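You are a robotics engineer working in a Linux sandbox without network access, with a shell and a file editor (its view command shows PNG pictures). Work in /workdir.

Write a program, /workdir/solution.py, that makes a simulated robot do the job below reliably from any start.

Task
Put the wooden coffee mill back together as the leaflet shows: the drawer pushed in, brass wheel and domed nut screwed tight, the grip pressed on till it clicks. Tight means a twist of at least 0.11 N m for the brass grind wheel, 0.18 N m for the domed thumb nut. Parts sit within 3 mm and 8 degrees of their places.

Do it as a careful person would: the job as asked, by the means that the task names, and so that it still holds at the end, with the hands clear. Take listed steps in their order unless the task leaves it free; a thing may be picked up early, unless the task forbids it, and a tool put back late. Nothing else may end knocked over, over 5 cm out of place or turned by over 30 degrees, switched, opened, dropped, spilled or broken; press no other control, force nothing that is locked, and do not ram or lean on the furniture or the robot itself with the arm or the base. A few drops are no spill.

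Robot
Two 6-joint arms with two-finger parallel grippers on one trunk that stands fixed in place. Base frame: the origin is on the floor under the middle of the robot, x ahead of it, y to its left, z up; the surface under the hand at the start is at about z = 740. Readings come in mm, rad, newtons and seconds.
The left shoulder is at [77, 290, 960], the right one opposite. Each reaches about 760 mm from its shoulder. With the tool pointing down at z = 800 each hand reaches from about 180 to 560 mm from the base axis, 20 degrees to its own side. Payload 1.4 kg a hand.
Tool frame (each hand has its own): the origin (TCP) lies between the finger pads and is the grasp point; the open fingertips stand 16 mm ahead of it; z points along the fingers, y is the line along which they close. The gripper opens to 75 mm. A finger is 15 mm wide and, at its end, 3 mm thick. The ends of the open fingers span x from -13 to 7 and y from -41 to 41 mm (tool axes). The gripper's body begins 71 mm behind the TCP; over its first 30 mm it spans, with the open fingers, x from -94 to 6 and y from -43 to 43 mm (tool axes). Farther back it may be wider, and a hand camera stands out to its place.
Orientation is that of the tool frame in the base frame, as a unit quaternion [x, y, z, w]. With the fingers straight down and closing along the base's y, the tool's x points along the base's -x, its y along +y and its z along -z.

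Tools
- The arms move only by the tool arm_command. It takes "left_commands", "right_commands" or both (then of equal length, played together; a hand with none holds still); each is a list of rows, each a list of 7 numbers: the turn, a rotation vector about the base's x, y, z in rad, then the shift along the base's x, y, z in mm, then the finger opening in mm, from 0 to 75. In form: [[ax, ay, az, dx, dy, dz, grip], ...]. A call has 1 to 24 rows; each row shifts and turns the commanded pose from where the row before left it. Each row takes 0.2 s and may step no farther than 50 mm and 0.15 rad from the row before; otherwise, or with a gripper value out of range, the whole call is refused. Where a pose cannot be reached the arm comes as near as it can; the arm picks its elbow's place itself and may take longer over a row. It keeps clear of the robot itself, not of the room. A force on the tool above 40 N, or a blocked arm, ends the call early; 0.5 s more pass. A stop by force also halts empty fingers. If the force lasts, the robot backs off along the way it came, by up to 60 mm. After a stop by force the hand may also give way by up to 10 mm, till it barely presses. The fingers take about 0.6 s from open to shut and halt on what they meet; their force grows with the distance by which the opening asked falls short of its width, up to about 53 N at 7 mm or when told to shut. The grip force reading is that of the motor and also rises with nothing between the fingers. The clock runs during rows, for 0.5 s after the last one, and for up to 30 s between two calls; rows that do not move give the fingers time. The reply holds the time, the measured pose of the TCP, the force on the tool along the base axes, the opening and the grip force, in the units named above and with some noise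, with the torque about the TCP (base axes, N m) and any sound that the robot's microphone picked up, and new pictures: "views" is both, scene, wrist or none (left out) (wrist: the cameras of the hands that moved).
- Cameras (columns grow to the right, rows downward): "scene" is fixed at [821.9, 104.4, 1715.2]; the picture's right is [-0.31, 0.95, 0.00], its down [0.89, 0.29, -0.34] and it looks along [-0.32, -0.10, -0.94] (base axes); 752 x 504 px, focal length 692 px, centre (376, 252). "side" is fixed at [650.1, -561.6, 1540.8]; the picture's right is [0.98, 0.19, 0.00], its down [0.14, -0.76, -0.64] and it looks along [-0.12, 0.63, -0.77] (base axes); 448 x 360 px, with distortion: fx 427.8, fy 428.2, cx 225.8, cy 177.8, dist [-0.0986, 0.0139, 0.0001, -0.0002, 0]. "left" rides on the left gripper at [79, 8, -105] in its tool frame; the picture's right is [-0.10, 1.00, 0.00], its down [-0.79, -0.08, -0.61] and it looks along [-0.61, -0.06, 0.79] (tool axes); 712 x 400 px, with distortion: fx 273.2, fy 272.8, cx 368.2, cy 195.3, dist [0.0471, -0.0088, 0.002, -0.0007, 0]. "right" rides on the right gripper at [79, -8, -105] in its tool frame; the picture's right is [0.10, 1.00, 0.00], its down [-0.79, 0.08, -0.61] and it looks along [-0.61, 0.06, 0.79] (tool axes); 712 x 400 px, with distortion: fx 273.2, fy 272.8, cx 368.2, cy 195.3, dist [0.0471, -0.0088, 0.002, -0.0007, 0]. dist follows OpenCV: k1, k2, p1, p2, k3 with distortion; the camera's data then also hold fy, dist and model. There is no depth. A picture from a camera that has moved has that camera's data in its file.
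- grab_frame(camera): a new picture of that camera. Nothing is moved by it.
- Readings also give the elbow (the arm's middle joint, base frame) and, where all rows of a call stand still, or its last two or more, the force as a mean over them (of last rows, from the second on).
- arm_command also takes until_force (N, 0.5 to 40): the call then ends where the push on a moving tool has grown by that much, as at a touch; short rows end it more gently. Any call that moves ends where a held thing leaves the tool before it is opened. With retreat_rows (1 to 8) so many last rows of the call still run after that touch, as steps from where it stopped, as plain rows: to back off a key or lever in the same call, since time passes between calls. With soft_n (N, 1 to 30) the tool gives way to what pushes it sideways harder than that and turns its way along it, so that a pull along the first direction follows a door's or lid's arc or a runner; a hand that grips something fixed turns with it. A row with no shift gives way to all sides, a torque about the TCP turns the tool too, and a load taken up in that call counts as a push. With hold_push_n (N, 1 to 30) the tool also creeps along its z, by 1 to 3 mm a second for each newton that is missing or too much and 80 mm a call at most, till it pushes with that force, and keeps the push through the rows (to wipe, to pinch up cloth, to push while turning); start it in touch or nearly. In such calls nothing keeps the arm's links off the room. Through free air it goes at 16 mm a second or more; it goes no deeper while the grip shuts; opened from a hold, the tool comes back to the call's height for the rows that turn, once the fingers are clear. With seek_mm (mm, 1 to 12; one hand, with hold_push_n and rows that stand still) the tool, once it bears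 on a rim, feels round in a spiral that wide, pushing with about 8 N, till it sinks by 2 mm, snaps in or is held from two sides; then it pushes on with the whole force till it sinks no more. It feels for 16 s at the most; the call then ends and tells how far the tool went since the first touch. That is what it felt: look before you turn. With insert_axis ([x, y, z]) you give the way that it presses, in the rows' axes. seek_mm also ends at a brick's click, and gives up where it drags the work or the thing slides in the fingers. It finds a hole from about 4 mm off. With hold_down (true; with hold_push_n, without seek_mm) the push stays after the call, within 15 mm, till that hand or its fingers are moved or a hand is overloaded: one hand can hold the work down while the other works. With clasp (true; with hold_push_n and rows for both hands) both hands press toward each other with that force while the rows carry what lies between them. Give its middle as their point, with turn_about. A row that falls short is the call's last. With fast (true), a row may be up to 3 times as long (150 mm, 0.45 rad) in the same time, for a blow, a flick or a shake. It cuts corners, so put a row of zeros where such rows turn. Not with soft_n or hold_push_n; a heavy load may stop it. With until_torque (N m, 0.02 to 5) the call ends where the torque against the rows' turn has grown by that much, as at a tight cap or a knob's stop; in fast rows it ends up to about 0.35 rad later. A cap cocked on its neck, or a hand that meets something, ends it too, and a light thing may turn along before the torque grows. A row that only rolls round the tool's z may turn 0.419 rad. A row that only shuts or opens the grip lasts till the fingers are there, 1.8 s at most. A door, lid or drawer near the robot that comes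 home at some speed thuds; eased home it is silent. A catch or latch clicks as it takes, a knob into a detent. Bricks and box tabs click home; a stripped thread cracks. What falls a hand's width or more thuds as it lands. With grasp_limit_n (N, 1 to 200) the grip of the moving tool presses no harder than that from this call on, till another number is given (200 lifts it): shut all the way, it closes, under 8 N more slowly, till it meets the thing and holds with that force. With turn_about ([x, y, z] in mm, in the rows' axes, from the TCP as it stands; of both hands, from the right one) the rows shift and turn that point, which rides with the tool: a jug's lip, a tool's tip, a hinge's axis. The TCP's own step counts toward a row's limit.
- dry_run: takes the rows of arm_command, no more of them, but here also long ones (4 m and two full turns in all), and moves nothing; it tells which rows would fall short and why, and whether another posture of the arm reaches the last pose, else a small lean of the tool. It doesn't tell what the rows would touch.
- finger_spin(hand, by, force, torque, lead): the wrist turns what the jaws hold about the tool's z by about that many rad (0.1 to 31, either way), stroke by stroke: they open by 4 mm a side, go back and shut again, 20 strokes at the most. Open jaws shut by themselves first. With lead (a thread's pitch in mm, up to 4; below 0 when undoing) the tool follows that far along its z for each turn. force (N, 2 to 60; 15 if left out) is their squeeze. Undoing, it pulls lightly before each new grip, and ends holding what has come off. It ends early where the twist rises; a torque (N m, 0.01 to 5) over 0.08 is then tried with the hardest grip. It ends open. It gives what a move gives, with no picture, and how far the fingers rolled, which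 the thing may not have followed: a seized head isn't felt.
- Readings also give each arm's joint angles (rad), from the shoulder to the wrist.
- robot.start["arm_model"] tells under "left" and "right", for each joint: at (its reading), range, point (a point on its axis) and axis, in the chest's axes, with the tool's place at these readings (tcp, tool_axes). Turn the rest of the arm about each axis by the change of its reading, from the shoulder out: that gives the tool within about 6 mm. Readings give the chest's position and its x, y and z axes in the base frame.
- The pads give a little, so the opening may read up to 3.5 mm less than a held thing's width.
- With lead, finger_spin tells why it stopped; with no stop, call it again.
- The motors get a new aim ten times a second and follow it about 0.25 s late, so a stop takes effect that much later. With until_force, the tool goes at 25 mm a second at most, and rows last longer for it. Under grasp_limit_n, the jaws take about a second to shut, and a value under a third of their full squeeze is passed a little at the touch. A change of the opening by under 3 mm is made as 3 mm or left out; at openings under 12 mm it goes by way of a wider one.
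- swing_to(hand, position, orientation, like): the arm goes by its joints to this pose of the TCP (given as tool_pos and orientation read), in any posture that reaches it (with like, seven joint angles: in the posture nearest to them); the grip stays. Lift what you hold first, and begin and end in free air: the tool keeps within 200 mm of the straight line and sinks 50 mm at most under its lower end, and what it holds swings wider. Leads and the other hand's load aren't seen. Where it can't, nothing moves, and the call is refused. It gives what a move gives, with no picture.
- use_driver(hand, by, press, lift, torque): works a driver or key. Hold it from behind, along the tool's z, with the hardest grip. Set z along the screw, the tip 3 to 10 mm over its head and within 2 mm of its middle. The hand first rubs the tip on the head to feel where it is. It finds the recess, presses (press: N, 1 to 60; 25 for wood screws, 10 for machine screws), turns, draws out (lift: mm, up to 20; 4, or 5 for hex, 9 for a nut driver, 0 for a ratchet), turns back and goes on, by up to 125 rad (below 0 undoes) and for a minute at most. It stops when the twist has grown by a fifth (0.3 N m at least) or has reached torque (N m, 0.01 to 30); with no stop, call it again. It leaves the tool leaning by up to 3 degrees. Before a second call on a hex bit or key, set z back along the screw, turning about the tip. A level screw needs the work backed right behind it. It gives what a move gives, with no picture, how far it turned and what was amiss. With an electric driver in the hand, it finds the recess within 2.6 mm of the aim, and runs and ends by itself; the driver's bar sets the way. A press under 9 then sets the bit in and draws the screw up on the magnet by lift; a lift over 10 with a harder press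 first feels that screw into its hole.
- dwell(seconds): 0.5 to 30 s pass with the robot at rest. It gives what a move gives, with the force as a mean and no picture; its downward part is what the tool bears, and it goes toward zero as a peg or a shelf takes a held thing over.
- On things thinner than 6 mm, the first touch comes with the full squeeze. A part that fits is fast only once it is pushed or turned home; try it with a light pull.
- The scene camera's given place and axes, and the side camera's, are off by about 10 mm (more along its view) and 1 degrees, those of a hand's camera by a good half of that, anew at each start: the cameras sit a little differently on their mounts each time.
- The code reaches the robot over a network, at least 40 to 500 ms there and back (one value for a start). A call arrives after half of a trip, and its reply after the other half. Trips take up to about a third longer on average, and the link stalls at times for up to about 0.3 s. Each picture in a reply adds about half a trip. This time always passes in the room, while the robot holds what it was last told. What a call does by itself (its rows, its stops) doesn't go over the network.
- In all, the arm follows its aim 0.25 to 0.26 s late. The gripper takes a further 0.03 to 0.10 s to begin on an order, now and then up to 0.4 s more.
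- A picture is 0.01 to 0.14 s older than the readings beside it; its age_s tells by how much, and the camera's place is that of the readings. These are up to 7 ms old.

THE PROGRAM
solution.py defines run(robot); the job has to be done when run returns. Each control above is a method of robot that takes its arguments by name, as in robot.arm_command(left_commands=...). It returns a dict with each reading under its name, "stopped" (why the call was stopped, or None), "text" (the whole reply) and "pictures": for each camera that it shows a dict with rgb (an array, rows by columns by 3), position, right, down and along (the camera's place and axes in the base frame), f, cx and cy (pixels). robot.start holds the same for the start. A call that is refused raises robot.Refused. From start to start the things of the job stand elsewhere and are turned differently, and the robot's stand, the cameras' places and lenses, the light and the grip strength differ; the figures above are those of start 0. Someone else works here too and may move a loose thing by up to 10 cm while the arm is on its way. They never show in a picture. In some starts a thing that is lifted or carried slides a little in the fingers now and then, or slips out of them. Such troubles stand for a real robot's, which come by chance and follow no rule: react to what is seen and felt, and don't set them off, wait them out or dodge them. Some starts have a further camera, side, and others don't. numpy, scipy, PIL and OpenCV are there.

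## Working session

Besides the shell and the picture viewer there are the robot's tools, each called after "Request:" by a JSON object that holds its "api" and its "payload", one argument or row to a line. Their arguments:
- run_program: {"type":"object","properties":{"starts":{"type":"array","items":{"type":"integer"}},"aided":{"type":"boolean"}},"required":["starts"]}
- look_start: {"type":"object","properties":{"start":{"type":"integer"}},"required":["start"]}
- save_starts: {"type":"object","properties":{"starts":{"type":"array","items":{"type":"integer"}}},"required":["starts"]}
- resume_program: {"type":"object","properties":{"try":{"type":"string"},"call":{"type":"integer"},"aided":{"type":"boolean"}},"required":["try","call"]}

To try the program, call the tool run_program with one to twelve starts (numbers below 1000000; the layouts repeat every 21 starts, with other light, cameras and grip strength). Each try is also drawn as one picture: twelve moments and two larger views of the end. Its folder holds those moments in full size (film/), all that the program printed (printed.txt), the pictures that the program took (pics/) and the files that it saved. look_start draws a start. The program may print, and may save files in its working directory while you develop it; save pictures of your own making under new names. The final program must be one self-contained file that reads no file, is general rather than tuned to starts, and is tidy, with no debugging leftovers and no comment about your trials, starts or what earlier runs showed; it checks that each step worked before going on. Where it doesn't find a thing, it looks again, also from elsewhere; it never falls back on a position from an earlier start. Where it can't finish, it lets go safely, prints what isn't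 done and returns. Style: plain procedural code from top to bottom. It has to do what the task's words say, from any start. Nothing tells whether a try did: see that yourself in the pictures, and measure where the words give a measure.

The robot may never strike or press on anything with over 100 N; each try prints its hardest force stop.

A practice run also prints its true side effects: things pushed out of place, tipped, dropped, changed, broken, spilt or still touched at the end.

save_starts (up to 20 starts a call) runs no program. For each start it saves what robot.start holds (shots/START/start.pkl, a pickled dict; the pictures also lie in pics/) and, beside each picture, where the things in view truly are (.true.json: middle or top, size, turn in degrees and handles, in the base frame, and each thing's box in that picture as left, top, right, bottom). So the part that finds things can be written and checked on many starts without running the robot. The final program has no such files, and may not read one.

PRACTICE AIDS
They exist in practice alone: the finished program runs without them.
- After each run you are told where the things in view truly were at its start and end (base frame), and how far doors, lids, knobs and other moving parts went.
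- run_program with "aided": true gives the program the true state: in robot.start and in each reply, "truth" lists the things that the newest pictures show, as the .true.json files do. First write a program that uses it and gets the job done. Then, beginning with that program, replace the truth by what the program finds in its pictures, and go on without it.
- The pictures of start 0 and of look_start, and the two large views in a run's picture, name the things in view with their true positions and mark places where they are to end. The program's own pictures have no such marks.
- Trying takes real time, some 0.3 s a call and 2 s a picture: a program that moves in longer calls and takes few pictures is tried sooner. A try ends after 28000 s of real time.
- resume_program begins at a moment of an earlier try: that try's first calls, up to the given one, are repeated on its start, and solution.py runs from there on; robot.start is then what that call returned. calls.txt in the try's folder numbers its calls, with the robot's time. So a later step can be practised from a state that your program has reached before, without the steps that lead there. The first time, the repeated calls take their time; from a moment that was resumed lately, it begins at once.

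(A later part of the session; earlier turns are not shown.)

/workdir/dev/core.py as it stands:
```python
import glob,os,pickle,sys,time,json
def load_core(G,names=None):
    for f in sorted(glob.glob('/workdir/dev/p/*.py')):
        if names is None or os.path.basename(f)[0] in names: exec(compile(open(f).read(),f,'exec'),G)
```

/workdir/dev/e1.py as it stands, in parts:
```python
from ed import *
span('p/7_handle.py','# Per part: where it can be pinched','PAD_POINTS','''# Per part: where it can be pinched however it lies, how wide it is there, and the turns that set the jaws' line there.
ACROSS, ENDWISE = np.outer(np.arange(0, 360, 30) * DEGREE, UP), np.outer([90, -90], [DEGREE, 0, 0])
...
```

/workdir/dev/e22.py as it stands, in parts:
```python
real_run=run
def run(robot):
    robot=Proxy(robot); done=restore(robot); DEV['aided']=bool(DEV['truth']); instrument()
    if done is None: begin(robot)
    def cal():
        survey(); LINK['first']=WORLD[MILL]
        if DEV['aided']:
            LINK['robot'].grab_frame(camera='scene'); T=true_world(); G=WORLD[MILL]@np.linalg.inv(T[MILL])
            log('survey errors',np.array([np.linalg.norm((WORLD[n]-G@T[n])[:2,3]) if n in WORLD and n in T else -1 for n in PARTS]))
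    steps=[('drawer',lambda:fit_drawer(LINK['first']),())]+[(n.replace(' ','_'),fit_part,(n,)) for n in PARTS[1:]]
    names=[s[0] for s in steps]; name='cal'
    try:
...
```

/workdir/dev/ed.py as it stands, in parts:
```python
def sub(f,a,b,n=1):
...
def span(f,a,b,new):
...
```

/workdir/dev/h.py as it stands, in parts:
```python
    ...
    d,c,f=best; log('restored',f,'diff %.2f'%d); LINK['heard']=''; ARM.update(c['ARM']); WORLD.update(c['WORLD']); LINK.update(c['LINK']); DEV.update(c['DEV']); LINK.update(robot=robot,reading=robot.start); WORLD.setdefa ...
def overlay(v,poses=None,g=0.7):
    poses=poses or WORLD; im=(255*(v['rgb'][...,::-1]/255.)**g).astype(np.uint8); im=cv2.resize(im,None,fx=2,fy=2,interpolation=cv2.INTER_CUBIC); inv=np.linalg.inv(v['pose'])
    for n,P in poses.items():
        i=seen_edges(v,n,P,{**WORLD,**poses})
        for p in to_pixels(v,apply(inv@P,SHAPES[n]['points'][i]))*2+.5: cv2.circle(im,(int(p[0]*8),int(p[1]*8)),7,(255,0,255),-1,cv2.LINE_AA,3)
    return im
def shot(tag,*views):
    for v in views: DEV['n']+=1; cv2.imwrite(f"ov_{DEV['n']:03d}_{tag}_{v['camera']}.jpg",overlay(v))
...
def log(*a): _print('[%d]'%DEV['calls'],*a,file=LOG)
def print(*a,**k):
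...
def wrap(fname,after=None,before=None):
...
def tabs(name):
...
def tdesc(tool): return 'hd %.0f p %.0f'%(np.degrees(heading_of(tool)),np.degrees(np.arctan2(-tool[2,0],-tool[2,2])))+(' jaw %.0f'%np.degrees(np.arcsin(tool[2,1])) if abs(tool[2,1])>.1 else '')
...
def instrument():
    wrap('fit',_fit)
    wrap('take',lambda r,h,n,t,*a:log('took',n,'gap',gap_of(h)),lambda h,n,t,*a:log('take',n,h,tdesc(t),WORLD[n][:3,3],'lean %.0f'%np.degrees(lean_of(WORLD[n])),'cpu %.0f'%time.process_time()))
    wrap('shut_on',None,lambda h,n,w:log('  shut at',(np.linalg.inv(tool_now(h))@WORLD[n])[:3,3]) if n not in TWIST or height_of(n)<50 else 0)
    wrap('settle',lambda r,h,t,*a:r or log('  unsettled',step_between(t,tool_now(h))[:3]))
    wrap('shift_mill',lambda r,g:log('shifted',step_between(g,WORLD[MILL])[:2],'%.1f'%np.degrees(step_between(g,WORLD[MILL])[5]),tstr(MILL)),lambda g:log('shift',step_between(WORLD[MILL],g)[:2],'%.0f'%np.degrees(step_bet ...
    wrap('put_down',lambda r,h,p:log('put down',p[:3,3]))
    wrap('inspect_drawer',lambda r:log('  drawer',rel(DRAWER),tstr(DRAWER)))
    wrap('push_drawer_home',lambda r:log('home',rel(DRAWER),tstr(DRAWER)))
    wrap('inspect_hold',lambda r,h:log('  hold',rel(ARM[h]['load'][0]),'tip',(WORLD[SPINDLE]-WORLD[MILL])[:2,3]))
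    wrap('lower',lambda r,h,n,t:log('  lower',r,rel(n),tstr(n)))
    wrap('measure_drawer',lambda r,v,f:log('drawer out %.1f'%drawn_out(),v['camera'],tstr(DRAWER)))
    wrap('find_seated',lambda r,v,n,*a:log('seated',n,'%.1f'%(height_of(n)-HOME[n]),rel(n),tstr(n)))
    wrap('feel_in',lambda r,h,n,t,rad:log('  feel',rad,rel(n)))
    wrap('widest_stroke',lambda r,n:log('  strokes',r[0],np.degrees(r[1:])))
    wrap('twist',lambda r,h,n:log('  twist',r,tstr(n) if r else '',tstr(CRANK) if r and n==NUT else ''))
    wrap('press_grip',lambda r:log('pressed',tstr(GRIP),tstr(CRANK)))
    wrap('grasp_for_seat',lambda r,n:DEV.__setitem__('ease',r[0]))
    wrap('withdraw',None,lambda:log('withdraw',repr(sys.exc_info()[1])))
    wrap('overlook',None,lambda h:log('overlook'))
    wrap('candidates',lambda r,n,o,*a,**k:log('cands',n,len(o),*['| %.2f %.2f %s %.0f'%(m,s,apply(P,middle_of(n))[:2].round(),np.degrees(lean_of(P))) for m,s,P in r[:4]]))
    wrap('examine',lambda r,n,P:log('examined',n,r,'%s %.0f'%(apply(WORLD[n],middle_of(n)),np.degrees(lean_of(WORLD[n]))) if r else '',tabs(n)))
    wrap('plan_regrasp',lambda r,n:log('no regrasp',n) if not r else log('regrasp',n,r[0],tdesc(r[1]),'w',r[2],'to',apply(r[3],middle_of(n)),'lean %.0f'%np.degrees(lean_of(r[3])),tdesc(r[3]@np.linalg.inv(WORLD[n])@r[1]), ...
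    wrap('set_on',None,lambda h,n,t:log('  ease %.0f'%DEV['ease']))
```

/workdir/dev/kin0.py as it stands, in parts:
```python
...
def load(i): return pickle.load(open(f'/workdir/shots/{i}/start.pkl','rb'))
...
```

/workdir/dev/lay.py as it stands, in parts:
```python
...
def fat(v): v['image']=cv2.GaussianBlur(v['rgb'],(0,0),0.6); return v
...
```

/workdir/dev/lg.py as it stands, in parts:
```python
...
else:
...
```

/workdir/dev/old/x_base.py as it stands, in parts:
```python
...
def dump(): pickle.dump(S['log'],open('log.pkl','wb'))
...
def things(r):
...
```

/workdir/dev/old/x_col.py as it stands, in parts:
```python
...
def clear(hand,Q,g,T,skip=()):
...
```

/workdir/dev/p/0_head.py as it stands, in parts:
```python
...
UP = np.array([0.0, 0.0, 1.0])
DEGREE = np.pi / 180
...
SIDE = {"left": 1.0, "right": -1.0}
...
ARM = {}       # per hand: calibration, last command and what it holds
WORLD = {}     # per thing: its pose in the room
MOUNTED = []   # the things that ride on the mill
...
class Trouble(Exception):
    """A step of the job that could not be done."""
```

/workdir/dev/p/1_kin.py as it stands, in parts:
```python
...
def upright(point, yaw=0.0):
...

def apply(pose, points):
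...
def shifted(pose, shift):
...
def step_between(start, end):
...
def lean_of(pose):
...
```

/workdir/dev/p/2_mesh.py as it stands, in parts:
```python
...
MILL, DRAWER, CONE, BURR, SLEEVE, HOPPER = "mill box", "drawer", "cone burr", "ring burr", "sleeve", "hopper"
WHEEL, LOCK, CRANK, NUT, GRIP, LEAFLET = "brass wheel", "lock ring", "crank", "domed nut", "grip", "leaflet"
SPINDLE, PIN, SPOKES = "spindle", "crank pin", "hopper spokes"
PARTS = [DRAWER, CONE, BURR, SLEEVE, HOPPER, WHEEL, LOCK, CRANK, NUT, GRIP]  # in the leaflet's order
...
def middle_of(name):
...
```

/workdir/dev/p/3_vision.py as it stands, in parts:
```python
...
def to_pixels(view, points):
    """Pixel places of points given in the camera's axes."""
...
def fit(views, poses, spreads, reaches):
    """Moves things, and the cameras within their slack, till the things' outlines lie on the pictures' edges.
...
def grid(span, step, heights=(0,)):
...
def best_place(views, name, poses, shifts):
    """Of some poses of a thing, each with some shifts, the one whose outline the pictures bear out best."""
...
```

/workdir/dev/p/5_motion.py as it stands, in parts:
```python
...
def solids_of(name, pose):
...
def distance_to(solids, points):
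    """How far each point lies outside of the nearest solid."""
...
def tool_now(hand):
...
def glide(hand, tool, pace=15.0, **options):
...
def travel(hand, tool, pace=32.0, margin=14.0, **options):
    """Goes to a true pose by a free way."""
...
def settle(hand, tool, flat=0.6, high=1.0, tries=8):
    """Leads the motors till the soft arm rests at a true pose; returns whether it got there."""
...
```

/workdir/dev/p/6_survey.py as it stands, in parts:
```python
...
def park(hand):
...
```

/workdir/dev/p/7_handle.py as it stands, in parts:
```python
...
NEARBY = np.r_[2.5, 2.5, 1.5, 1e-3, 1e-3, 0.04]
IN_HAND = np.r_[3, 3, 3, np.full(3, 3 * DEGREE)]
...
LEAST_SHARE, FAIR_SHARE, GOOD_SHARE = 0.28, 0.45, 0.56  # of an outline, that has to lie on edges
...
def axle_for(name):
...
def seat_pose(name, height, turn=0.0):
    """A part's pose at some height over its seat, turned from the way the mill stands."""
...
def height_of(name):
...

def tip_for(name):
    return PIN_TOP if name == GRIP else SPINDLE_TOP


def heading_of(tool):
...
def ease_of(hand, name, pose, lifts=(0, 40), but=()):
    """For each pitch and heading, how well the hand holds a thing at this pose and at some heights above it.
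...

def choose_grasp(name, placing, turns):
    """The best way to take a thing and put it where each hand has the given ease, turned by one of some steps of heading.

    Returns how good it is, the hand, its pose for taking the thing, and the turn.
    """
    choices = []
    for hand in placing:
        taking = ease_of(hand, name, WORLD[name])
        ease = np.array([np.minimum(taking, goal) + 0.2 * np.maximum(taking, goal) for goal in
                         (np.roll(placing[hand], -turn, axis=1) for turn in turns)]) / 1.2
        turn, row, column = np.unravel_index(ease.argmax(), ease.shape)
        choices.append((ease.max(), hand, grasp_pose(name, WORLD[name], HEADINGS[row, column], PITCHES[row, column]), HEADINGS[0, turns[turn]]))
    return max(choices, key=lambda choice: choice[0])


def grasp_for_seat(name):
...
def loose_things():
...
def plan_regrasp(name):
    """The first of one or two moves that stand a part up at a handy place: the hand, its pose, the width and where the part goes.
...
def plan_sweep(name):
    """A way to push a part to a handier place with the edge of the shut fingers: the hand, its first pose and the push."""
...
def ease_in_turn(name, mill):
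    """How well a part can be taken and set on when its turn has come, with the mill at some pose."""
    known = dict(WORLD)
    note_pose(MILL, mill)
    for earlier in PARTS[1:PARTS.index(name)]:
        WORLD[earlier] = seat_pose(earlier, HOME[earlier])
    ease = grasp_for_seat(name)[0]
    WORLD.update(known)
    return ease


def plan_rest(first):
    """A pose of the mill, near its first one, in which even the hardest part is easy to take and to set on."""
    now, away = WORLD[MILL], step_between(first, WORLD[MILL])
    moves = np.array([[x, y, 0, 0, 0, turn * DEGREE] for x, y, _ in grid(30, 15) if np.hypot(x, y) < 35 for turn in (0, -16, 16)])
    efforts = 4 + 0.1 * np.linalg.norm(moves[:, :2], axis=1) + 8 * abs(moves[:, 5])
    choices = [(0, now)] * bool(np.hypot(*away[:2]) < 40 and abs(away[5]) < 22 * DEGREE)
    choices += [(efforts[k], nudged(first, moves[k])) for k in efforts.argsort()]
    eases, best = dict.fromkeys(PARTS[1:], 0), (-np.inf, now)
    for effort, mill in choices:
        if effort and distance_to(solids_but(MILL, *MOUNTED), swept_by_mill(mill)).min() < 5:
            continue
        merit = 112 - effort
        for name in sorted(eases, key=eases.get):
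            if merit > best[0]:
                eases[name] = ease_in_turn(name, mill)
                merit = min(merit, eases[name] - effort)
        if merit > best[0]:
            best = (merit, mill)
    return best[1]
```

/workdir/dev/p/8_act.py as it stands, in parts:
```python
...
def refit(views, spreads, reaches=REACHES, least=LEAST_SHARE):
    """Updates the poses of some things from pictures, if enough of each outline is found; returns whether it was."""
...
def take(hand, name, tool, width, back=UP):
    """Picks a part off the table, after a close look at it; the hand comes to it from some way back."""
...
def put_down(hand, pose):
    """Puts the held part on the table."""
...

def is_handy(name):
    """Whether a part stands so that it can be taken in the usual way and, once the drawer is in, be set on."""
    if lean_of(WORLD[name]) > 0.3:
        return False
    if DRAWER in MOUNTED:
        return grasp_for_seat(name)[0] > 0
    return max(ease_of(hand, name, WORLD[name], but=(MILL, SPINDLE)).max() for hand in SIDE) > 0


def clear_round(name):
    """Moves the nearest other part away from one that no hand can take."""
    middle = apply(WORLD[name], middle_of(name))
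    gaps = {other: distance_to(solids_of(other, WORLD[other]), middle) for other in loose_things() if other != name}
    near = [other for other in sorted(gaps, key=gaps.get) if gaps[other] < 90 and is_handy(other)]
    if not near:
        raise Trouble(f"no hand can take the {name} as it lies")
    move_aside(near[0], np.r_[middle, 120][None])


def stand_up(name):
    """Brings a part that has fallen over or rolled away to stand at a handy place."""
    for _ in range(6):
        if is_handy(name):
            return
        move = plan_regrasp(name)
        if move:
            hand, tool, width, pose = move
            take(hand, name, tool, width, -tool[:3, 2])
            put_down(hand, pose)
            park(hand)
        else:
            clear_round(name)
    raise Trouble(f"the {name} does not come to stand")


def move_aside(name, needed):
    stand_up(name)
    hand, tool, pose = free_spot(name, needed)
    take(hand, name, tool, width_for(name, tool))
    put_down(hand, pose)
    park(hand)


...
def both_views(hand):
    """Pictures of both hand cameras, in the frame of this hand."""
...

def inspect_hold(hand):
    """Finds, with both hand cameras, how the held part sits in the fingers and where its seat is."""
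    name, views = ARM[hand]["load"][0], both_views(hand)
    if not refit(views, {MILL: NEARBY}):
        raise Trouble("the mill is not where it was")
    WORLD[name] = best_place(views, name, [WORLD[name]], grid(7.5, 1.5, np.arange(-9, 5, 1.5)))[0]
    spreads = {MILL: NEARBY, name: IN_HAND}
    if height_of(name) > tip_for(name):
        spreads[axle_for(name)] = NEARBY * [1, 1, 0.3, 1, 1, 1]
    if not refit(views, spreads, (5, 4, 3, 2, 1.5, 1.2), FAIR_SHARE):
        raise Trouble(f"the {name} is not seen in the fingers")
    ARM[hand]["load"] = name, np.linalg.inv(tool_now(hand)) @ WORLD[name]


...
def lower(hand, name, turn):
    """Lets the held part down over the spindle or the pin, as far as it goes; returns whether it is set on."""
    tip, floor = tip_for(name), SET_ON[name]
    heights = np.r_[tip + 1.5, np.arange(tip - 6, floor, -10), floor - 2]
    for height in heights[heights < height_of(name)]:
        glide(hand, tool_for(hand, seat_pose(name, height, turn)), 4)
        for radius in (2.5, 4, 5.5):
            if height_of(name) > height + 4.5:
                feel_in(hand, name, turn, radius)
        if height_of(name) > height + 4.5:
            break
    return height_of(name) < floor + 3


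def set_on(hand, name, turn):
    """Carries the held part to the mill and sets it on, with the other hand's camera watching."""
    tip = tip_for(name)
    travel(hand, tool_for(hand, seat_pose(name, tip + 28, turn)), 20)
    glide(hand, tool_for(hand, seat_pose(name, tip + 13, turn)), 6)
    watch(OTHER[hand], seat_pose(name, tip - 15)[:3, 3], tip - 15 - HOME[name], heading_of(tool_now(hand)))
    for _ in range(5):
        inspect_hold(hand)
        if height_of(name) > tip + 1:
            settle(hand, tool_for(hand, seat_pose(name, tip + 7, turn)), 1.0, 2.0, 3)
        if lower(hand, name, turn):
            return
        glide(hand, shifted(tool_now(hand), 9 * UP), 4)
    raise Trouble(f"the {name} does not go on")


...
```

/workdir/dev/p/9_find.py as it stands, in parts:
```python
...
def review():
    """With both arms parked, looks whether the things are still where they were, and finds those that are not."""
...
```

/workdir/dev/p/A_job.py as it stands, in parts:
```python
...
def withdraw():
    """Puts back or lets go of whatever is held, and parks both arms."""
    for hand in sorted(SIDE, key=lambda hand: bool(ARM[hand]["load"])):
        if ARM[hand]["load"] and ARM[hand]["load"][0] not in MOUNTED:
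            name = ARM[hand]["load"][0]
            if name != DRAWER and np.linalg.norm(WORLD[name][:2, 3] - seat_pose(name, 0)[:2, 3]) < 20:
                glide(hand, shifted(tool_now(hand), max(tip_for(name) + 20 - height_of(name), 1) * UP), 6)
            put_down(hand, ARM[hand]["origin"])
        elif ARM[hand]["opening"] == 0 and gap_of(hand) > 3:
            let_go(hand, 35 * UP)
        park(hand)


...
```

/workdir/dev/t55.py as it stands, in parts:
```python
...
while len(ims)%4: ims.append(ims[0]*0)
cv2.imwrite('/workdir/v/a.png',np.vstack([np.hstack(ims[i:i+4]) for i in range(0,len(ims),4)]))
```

```bash
cd /workdir/dev; cat lay.py ed.py; PYTHONPATH=. python3 - <<'E'
from ed import *
sub('p/8_act.py','''def inspect_hold(hand):
    """Finds, with both hand cameras, how the held part sits in the fingers and where its seat is."""
    name, views = ARM[hand]["load"][0], both_views(hand)
    if not refit(views, {MILL: NEARBY}):
        raise Trouble("the mill is not where it was")
    WORLD[name] = best_place(views, name, [WORLD[name]], grid(7.5, 1.5, np.arange(-9, 5, 1.5)))[0]
    spreads = {MILL: NEARBY, name: IN_HAND}
    if height_of(name) > tip_for(name):
        spreads[axle_for(name)] = NEARBY * [1, 1, 0.3, 1, 1, 1]
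    if not refit(views, spreads, (5, 4, 3, 2, 1.5, 1.2), FAIR_SHARE):
''','''def likeliest_hold(views, name):
    """The pose of a held part that the pictures bear out best. The jaws keep it in their middle, but it may have slid along them."""
    known, ahead, choices = WORLD[name], upright(np.zeros(3), heading_of(views[0]["tool"])), []
    near = apply(ahead, grid(3, 1.5, np.arange(-9, 5, 1.5)) * [0.5, 1, 1])
    ways = known @ upright(np.zeros(3), np.arange(-6, 7, 3) * DEGREE) if name == CRANK else [known]
    for start in [known] + [best_place(views, name, ways, near + slid * ahead[:3, 0])[0] for slid in range(-9, 10, 3)]:
        poses, quality, _ = fit(views, {MILL: WORLD[MILL], name: start}, {MILL: NEARBY, name: IN_HAND}, (3, 2, 1.5, 1.2))
        choices.append((quality[name][0] - 0.012 * np.linalg.norm(step_between(known, poses[name])[:3]), poses[name]))
    return max(choices, key=lambda choice: choice[0])[1]


def inspect_hold(hand):
    """Finds, with both hand cameras, how the held part sits in the fingers and where its seat is."""
    name, views = ARM[hand]["load"][0], both_views(hand)
    if not refit(views, {MILL: NEARBY}):
        raise Trouble("the mill is not where it was")
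    WORLD[name] = likeliest_hold(views, name)
    spreads = {MILL: NEARBY, name: IN_HAND}
    if height_of(name) > tip_for(name):
        spreads[axle_for(name)] = NEARBY * [1, 1, 0.3, 1, 1, 1]
    if not refit(views, spreads, (4, 3, 2, 1.5, 1.2, 1.2), FAIR_SHARE):
''')
E
cat > t65.py <<'E'
from lay import *
import time
files=sorted(glob.glob('/workdir/runs/04[79]_start*/fit_*_box.pkl'))[int(sys.argv[1])::2]
out=[]
for f in files:
    D=pickle.load(open(f,'rb'))
    if D['by']!='inspect_hold' or len(D['poses'])<2: continue
    ARM.update(D['ARM']); WORLD.clear(); WORLD.update(D['WORLD']); MOUNTED[:]=D['MOUNTED']; views=[fat(v) for v in D['views']]; hand=views[0]['camera']; name,hold=ARM[hand]['load']
    prior=views[0]['tool']@hold; WORLD[name]=prior
    spreads={n:{MILL:NEARBY,name:IN_HAND}.get(n,NEARBY*[1,1,.3,1,1,1]) for n in D['poses']}
    t=time.process_time(); WORLD[name]=likeliest_hold(views,name); t=time.process_time()-t
    P,q,_=fit(views,{n:WORLD[n] for n in spreads},spreads,(4,3,2,1.5,1.2,1.2))
    R=upright(np.zeros(3),-heading_of(views[0]['tool']))
    old=D['result']
    out.append((f[14:],name,q[name][0],apply(R,P[name][:3,3]-prior[:3,3]),np.degrees(step_between(prior,P[name])[3:]),old[1][name][0],apply(R,old[0][name][:3,3]-prior[:3,3]),np.degrees(step_between(prior,old[0][name])[3:]),t))
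pickle.dump(out,open('/tmp/hold%s.pkl'%sys.argv[1],'wb'))
E
(python3 t65.py 0 & python3 t65.py 1; wait) 2>&1 | tail; cat > t66.py <<'E'
import pickle,numpy as np
np.set_printoptions(precision=1,suppress=True,linewidth=200)
R=sorted(pickle.load(open('/tmp/hold0.pkl','rb'))+pickle.load(open('/tmp/hold1.pkl','rb')),key=lambda r:r[0]); print(len(R),'cpu',np.percentile([r[-1] for r in R],[50,100]))
for f,n,q,d,a,q0,d0,a0,t in R:
    if np.linalg.norm(d-d0)>1.2 or q<0.62 or np.linalg.norm(d)>6: print(f[:20],n[:9],'new %.2f'%q,d,a,'old %.2f'%q0,d0,a0)
for n in sorted({r[1] for r in R}):
    d=np.array([r[3] for r in R if r[1]==n]); print(n,len(d),d.mean(0),d.std(0),'share %.2f %.2f'%tuple(np.percentile([r[2] for r in R if r[1]==n],[0,50])))
E
python3 t66.py
```

```text
from core import *; load_core(globals())
import kin0
np.set_printoptions(precision=1,suppress=True,linewidth=170)
NAMES={'table mill box':MILL,'grounds tray':DRAWER,'cone burr':CONE,'ring burr':BURR,'white sleeve':SLEEVE,'green hopper':HOPPER,'brass grind wheel':WHEEL,'red lock ring':LOCK,'black crank':CRANK,'domed thumb nut':NUT,'wooden crank grip':GRIP,'leaflet':LEAFLET}
ORIGIN={CRANK:[-38,0,0],DRAWER:[0,-23.6,0]}
def true_world(T):
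    return {NAMES[n]:upright([*t['centre'][:2],TABLE],np.radians(t['yaw']))@upright(ORIGIN.get(NAMES[n],[0,0,0])) for n,t in T.items() if n in NAMES}
def setup(i):
    WORLD.clear(); WORLD.update(true_world(kin0.truth(i))); r={}; WORLD[SPINDLE]=WORLD[MILL]; MOUNTED[:]=[SPINDLE]; WORLD.setdefault(LEAFLET,upright([272,WORLD[MILL][1,3]+7,TABLE],np.pi/2))
    for f in glob.glob(f'/workdir/runs/0[13]*_start{i}/ck_cal.pkl'): L=pickle.load(open(f,'rb'))['WORLD'][LEAFLET]; WORLD[LEAFLET]=upright([*L[:2,3],TABLE],yaw_of(L))
    for h in SIDE:
        e=USUAL_ERRORS.copy(); aim=tool_pose([400,430*SIDE[h],1000],0,.2)
        ARM[h]=dict(errors=e,base=base_of(h,e),fingers=np.eye(4),aim=aim,load=None,opening=75,mount=pose_of(np.eye(3),[79,8*SIDE[h],-105]))
        r[h+'_orientation']=Rotation.from_matrix(aim[:3,:3]).as_quat(); r[h+'_tool_pos']=aim[:3,3]; r[h+'_finger_gap']=75
    LINK['reading']=r
def fat(v): v['image']=cv2.GaussianBlur(v['rgb'],(0,0),0.6); return v
def load_run(i,pat='036'):
    D=pickle.load(open(glob.glob(f'/workdir/runs/{pat}_start{i}/views.pkl')[-1],'rb')); ARM.update(D['ARM'])
    for v in D['views']+[D['scene'],D['late']]+D['extra']+D['early']: fat(v)
    return D
def sub(f,a,b,n=1):
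    f='/workdir/dev/'+f; s=open(f).read(); assert a in s,(f,a); open(f,'w').write(s.replace(a,b) if n==0 else s.replace(a,b,n))
def span(f,a,b,new):
    f='/workdir/dev/'+f; s=open(f).read(); i=s.index(a); j=s.index(b,i) if b else len(s); open(f,'w').write(s[:i]+new+s[j:])
178 cpu [2.5 4.3]
047_start1/fit_348_b sleeve new 0.84 [ 1.2  0.2 -0.1] [-3.7  4.1 -0.1] old 0.80 [ 1.7 -2.2 -0.4] [-1.   4.  -0.2]
047_start3/fit_487_b crank new 0.84 [-5.6  1.5  0.6] [-0.3  0.5 -5.1] old 0.76 [-4.4  2.2  0.3] [-0.2  0.3 -4.4]
047_start4/fit_184_b cone burr new 0.46 [ 2.7  1.5 -7.1] [-5.2 -0.8  0. ] old 0.38 [-0.1 -9.9  1.2] [-0.6 -3.1 -0. ]
047_start4/fit_193_b cone burr new 0.45 [-0.7  1.5  4.7] [-4.1  2.7  0. ] old 0.41 [ 3.2 -2.8 -7.1] [-3.4 -0.6 -0. ]
047_start4/fit_202_b cone burr new 0.39 [ 1.9 -4.   2.2] [-7.9  0.   0. ] old 0.38 [ 6.  -3.2  4.7] [0.8 0.4 0. ]
047_start4/fit_213_b cone burr new 0.41 [-6.1  2.4 -7. ] [ 0.6 -3.2  0. ] old 0.34 [ 3.9  4.4 -9. ] [ 4.7  1.1 -0. ]
047_start7/fit_265_b sleeve new 0.62 [-1.5 -0.6  3.7] [ 1.4 -2.6 -0. ] old 0.53 [5.9 0.4 1.4] [ 2.1 -2.4  0.1]
047_start7/fit_276_b sleeve new 0.50 [1.  0.3 0.2] [ 4.2 -4.1  0. ] old 0.54 [0.7 0.2 0.2] [ 2.9 -2.8  0. ]
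047_start7/fit_289_b sleeve new 0.55 [-0.   0.2 -0.4] [-0.4  1.  -0. ] old 0.58 [-0.3  0.5 -0.7] [-0.4  2.9 -0. ]
047_start7/fit_301_b sleeve new 0.46 [ 1.  -0.1  1. ] [ 7.3 -9.3  0. ] old 0.52 [-0.7  1.4 -1.9] [ 3.7  1.6 -0. ]
047_start7/fit_316_b sleeve new 0.61 [ 0.8 -0.  -1. ] [0.4 0.6 0. ] old 0.58 [ 0.5  0.1 -0.7] [-0.5  0.4 -0. ]
047_start7/fit_352_b sleeve new 0.44 [3.8 1.6 2.9] [ 0.2  0.7 -0. ] old 0.55 [-3.4 -1.4  3. ] [0.8 0.8 0. ]
047_start7/fit_363_b sleeve new 0.59 [ 0.3  0.5 -0.1] [ 1.5  1.3 -0. ] old 0.60 [ 0.6  0.4 -0.2] [1.3 1.2 0. ]
047_start7/fit_375_b sleeve new 0.59 [ 0.5  0.2 -0.1] [ 1.1 -0.8 -0. ] old 0.55 [8.2 0.3 0.2] [-0.1 -2.7  0. ]
047_start7/fit_387_b sleeve new 0.59 [-0.2 -0.2  0.5] [ 0.4 -2.1 -0. ] old 0.57 [-0.4 -0.3  0.4] [ 0.1 -1.6  0. ]
047_start7/fit_398_b sleeve new 0.54 [ 0.  -0.1 -0.2] [-0.2 -0.4 -0. ] old 0.56 [ 0.2 -0.  -0.1] [ 0.4 -0.5  0. ]
047_start7/fit_431_b sleeve new 0.57 [ 1.2 -1.7  2.6] [-0.6  0.5  0. ] old 0.57 [ 3.2 -1.3  1.7] [-0.9  1.1 -0. ]
047_start7/fit_443_b sleeve new 0.61 [-1.7  0.4 -1.1] [ 3.2 -0.7  0. ] old 0.63 [-1.7  0.4 -1.2] [ 3.2 -0.8 -0. ]
047_start7/fit_454_b sleeve new 0.56 [ 0.5  0.3 -0.3] [ 1.6 -0.4  0. ] old 0.52 [ 8.   1.4 -2.5] [ 4.  -1.9 -0. ]
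047_start7/fit_468_b sleeve new 0.56 [-0.4  1.   0.9] [ 3.9 -0.1  0. ] old 0.50 [-0.5  0.9  0.1] [-0.1  1.9 -0. ]
047_start7/fit_480_b sleeve new 0.48 [-0.2  0.2  1.1] [ 4.2 -1.8  0. ] old 0.60 [0.2 0.1 0.2] [ 2.2 -1.1 -0. ]
047_start9/fit_166_b cone burr new 0.98 [-0.1 -0.5  0. ] [-0.4  0.9 -0. ] old 0.89 [ 1.9  0.4 -0.4] [1.6 1.1 0. ]
049_start17/fit_211_ ring burr new 0.84 [-0.  -0.4  1. ] [ 1.  -1.5 -0. ] old 0.77 [-2.8 -0.5  1.3] [-1.5  0.3 -0. ]
049_start18/fit_447_ lock ring new 0.90 [-2.8  2.3  1.7] [-0.3  1.   0. ] old 0.66 [ 7.7  2.2 -0.7] [-0.4 -1.4 -0. ]
049_start18/fit_458_ lock ring new 0.91 [-7.7  0.1  1.9] [-0.5  1.5 -0. ] old 0.88 [-7.3  0.2  1.9] [-0.4  1.3  0. ]
049_start18/fit_489_ crank new 0.63 [ 0.2  1.1 -0.1] [0.5 1.2 0.1] old 0.51 [-6.2  1.9  1.2] [ 0.6 -0.2  1.5]
049_start19/fit_190_ cone burr new 0.78 [ 1.9 -1.  -0.7] [-1.  -1.2 -0. ] old 0.87 [ 1.5  1.7 -0.5] [ 1.3 -0.4  0. ]
brass wheel 18 [-1.5 -0.   0.6] [0.9 0.6 0.8] share 0.88 0.94
cone burr 23 [ 0.4 -0.1 -0.1] [1.8 1.3 2.5] share 0.39 0.93
crank 21 [-0.8  0.1  0.2] [2.  0.7 0.5] share 0.63 0.79
domed nut 14 [-1.1 -0.   0.5] [1.2 0.4 0.7] share 0.87 0.94
grip 16 [0.1 0.1 0.6] [0.5 0.6 0.9] share 0.71 0.80
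hopper 15 [-0.7 -0.1 -0.2] [0.6 0.6 0.4] share 0.66 0.77
lock ring 17 [-1.6  0.1  1. ] [1.7 0.9 0.5] share 0.90 0.96
ring burr 23 [-0.2  0.1  0.4] [0.9 0.5 0.8] share 0.78 0.90
sleeve 31 [ 0.4 -0.   0.3] [1.  0.7 1.1] share 0.44 0.83
```

```bash
cd /workdir/dev; cat > t67.py <<'E'
from lay import *
import re
src=open('h.py').read(); exec(src[src.index('def overlay'):src.index('def shot')])
ims=[]
for f in sys.argv[1:]:
    D=pickle.load(open(glob.glob('/workdir/runs/'+f+'*')[0],'rb'))
    ARM.update(D['ARM']); WORLD.clear(); WORLD.update(D['WORLD']); MOUNTED[:]=D['MOUNTED']; views=[fat(v) for v in D['views']]; hand=views[0]['camera']; name,hold=ARM[hand]['load']
    known=WORLD[name]=views[0]['tool']@hold; ahead=upright(np.zeros(3), heading_of(views[0]["tool"])); R=np.linalg.inv(ahead)
    near = apply(ahead, grid(3, 1.5, np.arange(-9, 5, 1.5)) * [0.5, 1, 1])
    ways = known @ upright(np.zeros(3), np.arange(-6, 7, 3) * DEGREE) if name == CRANK else [known]
    best=(0,)
    for start in [known] + [best_place(views, name, ways, near + slid * ahead[:3, 0])[0] for slid in range(-9, 10, 3)]:
        o=[]
        for reaches in ((3,2,1.5,1.2),(5,4,3,2,1.5,1.2)):
            poses, quality, c = fit(views, {MILL: WORLD[MILL], name: start}, {MILL: NEARBY, name: IN_HAND}, reaches); s=step_between(known,poses[name])
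            o+=['%.2f'%quality[name][0],apply(R,s[:3]),np.degrees(s[3:])]
            if quality[name][0]>best[0]: best=quality[name][0],poses,c
        print(apply(R,step_between(known,start)[:3]),*o)
    for v,c in zip(views,best[2]):
        v={**v,'pose':c}; im=overlay(v,best[1]); p=to_pixels(v,apply(np.linalg.inv(c),apply(best[1][name],middle_of(name))))*2; im=np.pad(im,((300,300),(300,300),(0,0))); x,y=p.astype(int)+300
        ims.append(im[y-200:y+200,x-250:x+250])
cv2.imwrite('/workdir/v/a.png',np.vstack([np.hstack(ims[k:k+2]) for k in range(0,len(ims),2)]))
E
python3 t67.py 049_start18/fit_489 049_start19/fit_190
```

```text
[0. 0. 0.] 0.59 [ 1.3  0.8 -0.1] [ 0.2  0.3 -0.1] 0.59 [ 1.1  0.9 -0.1] [ 0.3  0.5 -0. ]
[-7.5  1.5  1.5] 0.50 [-6.5  1.9  1.4] [ 0.3 -0.1  1. ] 0.51 [-6.4  1.8  1.3] [0.4 0.4 1.2]
[-6.8  1.5  1.5] 0.52 [-6.3  1.9  1.4] [ 0.5 -0.5  1.3] 0.54 [-6.2  1.9  1.2] [0.6 0.2 1.5]
[-3. -0.  0.] 0.58 [-1.5  0.8  0.5] [-0.2  0.3 -2. ] 0.63 [-0.4  1.1  0.3] [-0.   0.1 -0.9]
[0.8 1.5 0. ] 0.62 [ 0.4  1.3 -0. ] [0.5 1.  0.2] 0.64 [ 0.3  1.2 -0. ] [0.4 0.8 0.2]
[ 1.5 -1.5  1.5] 0.43 [ 1.6 -0.9  1. ] [ 0.6 -0.9  5.3] 0.48 [ 1.7 -0.2  0.6] [ 0.7 -1.8  4.6]
[4.5 1.5 0. ] 0.41 [ 3.6  1.1 -0.1] [ 0.1 -0.5  4. ] 0.47 [ 2.4  0.6 -0.2] [ 0.2 -0.9  2.5]
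[ 9.   0.  -1.5] 0.41 [ 8.9 -0.2 -1.6] [ 0.5 -0.7  5.7] 0.45 [ 9.  -0.3 -1.7] [ 0.6 -0.7  5.7]
[0. 0. 0.] 0.75 [ 2.1 -0.1 -0.7] [-0.8 -1.   0. ] 0.80 [ 2.  -0.8 -0.8] [-1.7 -1.   0. ]
[-7.5 -3.   0. ] 0.54 [-5.2 -3.1 -0.6] [-3.1  2.6 -0. ] 0.67 [-4.6 -2.1 -0.8] [-2.3  3.9  0. ]
[-4.5 -1.5  0. ] 0.72 [-2.9 -1.3 -1. ] [-2.3  3.7 -0. ] 0.72 [-2.8 -1.1 -1. ] [-2.5  3.8 -0. ]
[-1.5 -1.5  0. ] 0.76 [ 1.2 -1.3 -0.7] [-1.1 -0.4 -0. ] 0.78 [ 1.4 -1.2 -0.6] [-1.2 -1.1 -0. ]
[ 0.7 -1.5  0. ] 0.74 [ 1.7 -1.3 -0.7] [-0.8 -0.6  0. ] 0.77 [ 1.9 -1.  -0.7] [-1.2 -1.1  0. ]
[ 1.5 -0.  -1.5] 0.76 [ 1.8 -0.4 -1. ] [-2.   0.4 -0. ] 0.79 [ 1.9 -0.8 -0.8] [-1.9 -0.9 -0. ]
[ 6.7  0.  -1.5] 0.61 [ 9.5 -0.1 -1.1] [ 1.5 -4.4 -0. ] 0.63 [ 8.9 -0.4 -0.9] [ 1.  -4.4  0. ]
[ 7.5  0.  -1.5] 0.62 [ 9.4 -0.  -1.2] [ 1.9 -3.1 -0. ] 0.62 [ 9.4 -0.3 -0.9] [ 1.3 -4.   0. ]
```

View /workdir/v/a.png

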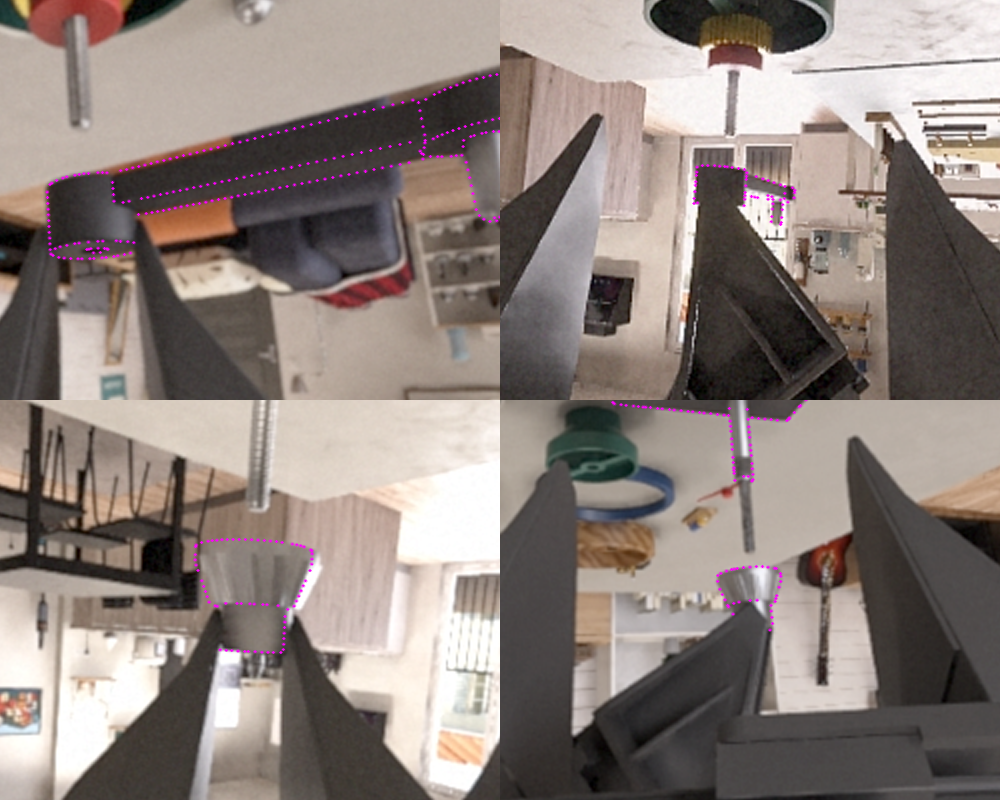

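```bash
cd /workdir/dev; PYTHONPATH=. python3 - <<'E'
from ed import *
span('p/8_act.py','def likeliest_hold','def inspect_hold','''def likeliest_hold(views, name):
    """The pose of a held part that the pictures bear out best. The jaws keep it near their middle, but it may have slid along them."""
    known, ahead, choices = WORLD[name], upright(np.zeros(3), heading_of(views[0]["tool"])), []
    ways = known @ upright(np.zeros(3), np.arange(-6, 7, 3) * DEGREE) if name == CRANK else [known]
    cells = [apply(ahead, grid(1, 1, np.arange(-9, 5, 1.5)) + [along, aside, 0]) for along in range(-9, 10, 3) for aside in (-1.5, 1.5)]
    starts = sorted((best_place(views, name, ways, cell) for cell in cells), key=lambda start: -start[1])
    for start in [known] + [pose for pose, _ in starts[:9]]:
        poses, quality, _ = fit(views, {MILL: WORLD[MILL], name: start}, {MILL: NEARBY, name: IN_HAND}, (3, 2, 1.5, 1.2))
        choices.append((quality[name][0] - 0.012 * np.linalg.norm(step_between(known, poses[name])[:3]), poses[name]))
    return max(choices, key=lambda choice: choice[0])[1]


''')
E
cp /tmp/hold0.pkl /tmp/holdA0.pkl; cp /tmp/hold1.pkl /tmp/holdA1.pkl
(python3 t65.py 0 & python3 t65.py 1; wait) 2>&1 | tail;  python3 t66.py | grep -v "047_start[47]"
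```

```text
178 cpu [3.5 6.9]
047_start1/fit_348_b sleeve new 0.89 [ 1.3  0.1 -0.1] [-4.1  3.5  0. ] old 0.80 [ 1.7 -2.2 -0.4] [-1.   4.  -0.2]
047_start3/fit_487_b crank new 0.85 [-5.5  1.5  0.6] [-0.3  0.5 -5.1] old 0.76 [-4.4  2.2  0.3] [-0.2  0.3 -4.4]
047_start9/fit_166_b cone burr new 0.94 [-0.6 -0.6  0.1] [-1.1  1.8 -0. ] old 0.89 [ 1.9  0.4 -0.4] [1.6 1.1 0. ]
049_start17/fit_211_ ring burr new 0.90 [-0.6 -0.5  1.2] [ 0.9 -1.4  0. ] old 0.77 [-2.8 -0.5  1.3] [-1.5  0.3 -0. ]
049_start18/fit_447_ lock ring new 0.89 [-2.8  2.3  1.8] [-0.4  1.   0. ] old 0.66 [ 7.7  2.2 -0.7] [-0.4 -1.4 -0. ]
049_start18/fit_458_ lock ring new 0.91 [-7.7  0.1  1.9] [-0.4  1.5 -0. ] old 0.88 [-7.3  0.2  1.9] [-0.4  1.3  0. ]
049_start18/fit_489_ crank new 0.63 [ 0.1  1.1 -0.1] [0.4 1.2 0. ] old 0.51 [-6.2  1.9  1.2] [ 0.6 -0.2  1.5]
049_start19/fit_190_ cone burr new 0.79 [ 2.3 -0.9 -0.7] [-1.5 -1.3 -0. ] old 0.87 [ 1.5  1.7 -0.5] [ 1.3 -0.4  0. ]
brass wheel 18 [-1.5 -0.   0.6] [0.9 0.6 0.7] share 0.87 0.95
cone burr 23 [ 0.7 -0.2 -0.2] [2.3 1.4 2.3] share 0.41 0.93
crank 21 [-0.8  0.1  0.2] [2.  0.7 0.5] share 0.63 0.80
domed nut 14 [-1.1 -0.   0.6] [1.2 0.4 0.7] share 0.89 0.94
grip 16 [0.1 0.1 0.6] [0.5 0.6 0.9] share 0.72 0.80
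hopper 15 [-0.7 -0.1 -0.3] [0.6 0.6 0.4] share 0.67 0.78
lock ring 17 [-1.6  0.1  1. ] [1.7 0.9 0.5] share 0.89 0.96
ring burr 23 [-0.2  0.1  0.4] [0.9 0.6 0.9] share 0.77 0.90
sleeve 31 [ 0.4 -0.1  0.2] [1.  0.7 1.1] share 0.48 0.86
```

```bash
cd /workdir/runs; grep -h "lower True" 04[279]_start*/log.txt | grep -v "TRUE grip" | python3 -c "
import sys,re,numpy as np
R=[]
for l in sys.stdin:
    m=re.search(r'lower True \[(.*?)\].*TRUE (.*?) \[(.*?)\]',l)
    if m: a=np.array(m[1].split(),float); R.append((np.hypot(*a[:2]),m[2],a,m[3]))
R.sort(key=lambda r:-r[0]); print(len(R),np.percentile([r[0] for r in R],[50,90]))
for r in R[:12]: print(r)
"; cd ../dev; python3 lg.py 49 18 440 530
```

```text
168 [1.12470242 2.00474144]
(np.float64(5.821511831131153), 'crank', array([ -0.5,  -5.8, 164.4]), ' -5.7 -12.  158. ')
(np.float64(2.9832867780352594), 'sleeve', array([ -0.7,  -2.9, 112.3]), ' -0.   0. 111.')
(np.float64(2.830194339616981), 'domed nut', array([  2.4,   1.5, 184.7]), '  0.  -0. 183.')
(np.float64(2.816025568065745), 'domed nut', array([  2.7,  -0.8, 183.8]), '  0.   0. 183.')
(np.float64(2.729468812791236), 'ring burr', array([ 2.4, -1.3, 87.3]), '-1.  -0.2 86. ')
(np.float64(2.6627053911388696), 'brass wheel', array([  2.2,  -1.5, 151.9]), '  0.   0. 150.')
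(np.float64(2.4413111231467406), 'crank', array([ -1.4,  -2. , 162.1]), ' -0.7  -0.3 159. ')
(np.float64(2.4166091947189146), 'lock ring', array([  1. ,  -2.2, 155.1]), ' -0.1   1.  154. ')
(np.float64(2.3853720883753127), 'crank', array([  2. ,   1.3, 163. ]), ' -1.1   0.2 161. ')
(np.float64(2.3021728866442674), 'ring burr', array([ 0.1, -2.3, 85.4]), '-0.8  1.2 85. ')
(np.float64(2.1633307652783937), 'lock ring', array([ -1.2,  -1.8, 154.9]), ' -0.2  -1.  153. ')
(np.float64(2.1400934559032696), 'hopper', array([-1.3, -1.7, 92.6]), ' 0.  0. 91.')
[441] took lock ring gap 22.3
[441] ease 114
[447] hold [ 3.2 -6.8 203.7] yaw -90.4 lean 1.4 tip [-0.2 0.5]
[451] feel 2.5 [ -1. -3.7 189. ] yaw -90.2 lean 1.6
[452] feel 4 [ -0.1 -4.1 189. ] yaw -90.0 lean 1.5
[454] feel 5.5 [ -0.5 -7. 189.2] yaw -90.0 lean 1.7
[455] lower False [ -0.5 -7. 189.2] yaw -90.0 lean 1.7 TRUE lock ring [ 0.8 2.1 190. ] yaw 19.0 tilt 1 | mill [455. 12.] 84.0 0
[458] hold [ 1. 0.7 199.4] yaw -89.9 lean 1.4 tip [-0.2 0.3]
[463] feel 2.5 [ 2.6 -3.2 183.6] yaw -90.0 lean 0.7
[468] lower True [ 1. -2.2 155.1] yaw -90.0 lean 0.4 TRUE lock ring [ -0.1 1. 154. ] yaw 19.0 tilt 0 | mill [455. 12.] 84.0 0
[473] seated lock ring 0.9 [ 2.1 -0.1 154.3] yaw -90.0 lean 0.8 TRUE lock ring [ 0. 0. 153.] yaw 19.0 tilt 0 | mill [455. 12.] 84.0 0
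[474] CK lock_ring call 474 t 1264.5 cpu 155
[477] take crank left hd -43 p 40 [507. 152.3 740. ] lean 0 cpu 156
[481] shut at [10.9 0.1 21.9]
[483] took crank gap 19.7
[483] ease 128
[489] hold [ 4.2 3.5 207.4] yaw 5.6 lean 0.5 tip [-0.1 0.7]
[494] feel 2.5 [ -1.1 -5.6 187.8] yaw 4.7 lean 1.4
[496] feel 2.5 [ -1. -5.9 175.8] yaw 4.5 lean 1.3
[498] feel 2.5 [ -1.3 -5.7 165. ] yaw 4.3 lean 1.4
[500] feel 2.5 [ 0.2 -6.4 164.2] yaw 4.3 lean 1.7
[501] feel 4 [ 0. -6.2 164.5] yaw 4.2 lean 1.6
[503] feel 5.5 [ -0.5 -5.8 164.4] yaw 4.4 lean 1.8
[504] lower True [ -0.5 -5.8 164.4] yaw 4.4 lean 1.8 TRUE crank [ -5.7 -12. 158. ] yaw 2.0 tilt 2 | mill [455. 12.] 84.0 0
[508] PRINT Trying again, as the crank is not seen on the mill.
[512] overlook
[521] overlook
[530] cands crank 1 | 0.56 0.84 [590. 72.] 0 | 0.31 0.52 [589. 70.] 176 | 0.28 0.55 [588. 76.] 90 | 0.21 0.45 [588. 71.] 90
[530] cands crank 8 | 0.47 0.83 [590. 72.] 0 | 0.45 0.83 [590. 72.] 0 | 0.45 0.83 [590. 72.] 0 | 0.42 0.83 [590. 72.] 0
```

```bash
cd /workdir/dev; PYTHONPATH=. python3 - <<'E'
from ed import *
sub('p/7_handle.py','''def tip_for(name):''','''def off_axis(name):
    return np.linalg.norm((WORLD[name] - seat_pose(name, 0))[:2, 3])


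def tip_for(name):''')
sub('p/8_act.py','''        if height_of(name) > height + 4.5:
            break
    return height_of(name) < floor + 3
''','''        if height_of(name) > height + 4.5 or off_axis(name) > 4.5:
            return False
    return height_of(name) < floor + 3
''')
sub('p/8_act.py','''        inspect_hold(hand)
        if height_of(name) > tip + 1:
''','''        inspect_hold(hand)
        if off_axis(name) > 7:
            lift_off(hand, name, 8)
        if height_of(name) > tip + 1:
''')
sub('p/8_act.py','''def set_on(hand, name, turn):''','''def lift_off(hand, name, over):
    """Lifts the held part straight up, till it is over the tip of the spindle or the pin."""
    glide(hand, shifted(tool_now(hand), max(tip_for(name) + over - height_of(name), 1) * UP), 6)


def set_on(hand, name, turn):''')
sub('p/A_job.py','''            if name != DRAWER and np.linalg.norm(WORLD[name][:2, 3] - seat_pose(name, 0)[:2, 3]) < 20:
                glide(hand, shifted(tool_now(hand), max(tip_for(name) + 20 - height_of(name), 1) * UP), 6)
''','''            if name != DRAWER and off_axis(name) < 25:
                lift_off(hand, name, 20)
''')
span('p/8_act.py','def is_handy','def move_aside','''def is_handy(name):
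    """Whether a part stands so that it can be taken in the usual way and, once the drawer is in, be set on."""
    if DRAWER in MOUNTED:
        return can_take(name) and grasp_for_seat(name)[0] > 0
    return can_take(name, MILL, SPINDLE)


def clear_round(name):
    """Moves the nearest other part away from one that no hand can take."""
    middle = apply(WORLD[name], middle_of(name))
    gaps = {other: distance_to(solids_of(other, WORLD[other]), middle) for other in loose_things() if other != name}
    near = [other for other in sorted(gaps, key=gaps.get) if gaps[other] < 150 and is_handy(other)]
    if not near:
        raise Trouble(f"no hand can take the {name} as it lies")
    move_aside(near[0], np.r_[middle, 170][None])


def sweep(name, hand, tool, push):
    """Pushes a part along the table with the edge of the shut fingers, and looks where it has got to."""
    travel(hand, shifted(tool, 35 * UP), opening=0, grasp_limit_n=10)
    glide(hand, shifted(tool, 6 * UP), 8)
    settle(hand, tool, 1.5, 1.0, 4)
    glide(hand, shifted(tool, push), 3)
    glide(hand, shifted(tool, 0.9 * push), 3)
    glide(hand, shifted(tool, 0.9 * push + 35 * UP), 8)
    WORLD[name] = shifted(WORLD[name], 0.9 * push)
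    park(hand)
    review()
    if name not in WORLD:
        raise Trouble(f"the {name} has got lost")


def stand_up(name):
    """Brings a part that has fallen over, or lies out of reach, to stand at a handy place."""
    for _ in range(7):
        if is_handy(name):
            return
        if move := plan_regrasp(name):
            hand, tool, width, pose = move
            take(hand, name, tool, width, -tool[:3, 2])
            put_down(hand, pose)
            park(hand)
        elif move := plan_sweep(name):
            sweep(name, *move)
        else:
            clear_round(name)
    raise Trouble(f"the {name} does not come to stand")


''')
sub('p/7_handle.py','''def choose_grasp(name, placing, turns):''','''def can_take(name, *but):
    """Whether a part stands so that a hand can take it in the usual way, were it not for some other things."""
    return lean_of(WORLD[name]) < 0.3 and max(ease_of(hand, name, WORLD[name], but=but).max() for hand in SIDE) > 0


def choose_grasp(name, placing, turns):''')
sub('p/7_handle.py','''    ease = grasp_for_seat(name)[0]
    WORLD.update(known)
''','''    ease = grasp_for_seat(name)[0]
    WORLD.clear()
    WORLD.update(known)
''')
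sub('p/7_handle.py','''    eases, best = dict.fromkeys(PARTS[1:], 0), (-np.inf, now)
''','''    eases, best = {name: 0 for name in loose_things() if can_take(name, MILL, SPINDLE, *PARTS)}, (-np.inf, now)
''')
sub('h.py',"    wrap('set_on',None","    wrap('plan_sweep',lambda r,n:log('no sweep',n) if not r else log('sweep',n,r[0],tdesc(r[1]),r[2],'cpu %.0f'%time.process_time()))\n    wrap('sweep',lambda r,n,*a:log('swept',WORLD[n][:3,3],tabs(n)))\n    wrap('set_on',None")
E
python3 --version; ./mk.sh p/*.py h.py e22.py; grep CK ../runs/049_start18/log.txt
```

```text
Python 3.13.15
built
[78] CK cal call 78 t 193.7 cpu 42
[149] CK drawer call 149 t 387.3 cpu 71
[229] CK cone_burr call 229 t 599.2 cpu 139
[265] CK ring_burr call 265 t 673.5 cpu 141
[301] CK sleeve call 301 t 744.9 cpu 143
[338] CK hopper call 338 t 825.6 cpu 146
[431] CK brass_wheel call 431 t 1172.7 cpu 151
[474] CK lock_ring call 474 t 1264.5 cpu 155
[573] CK crank call 573 t 1550.8 cpu 251
```

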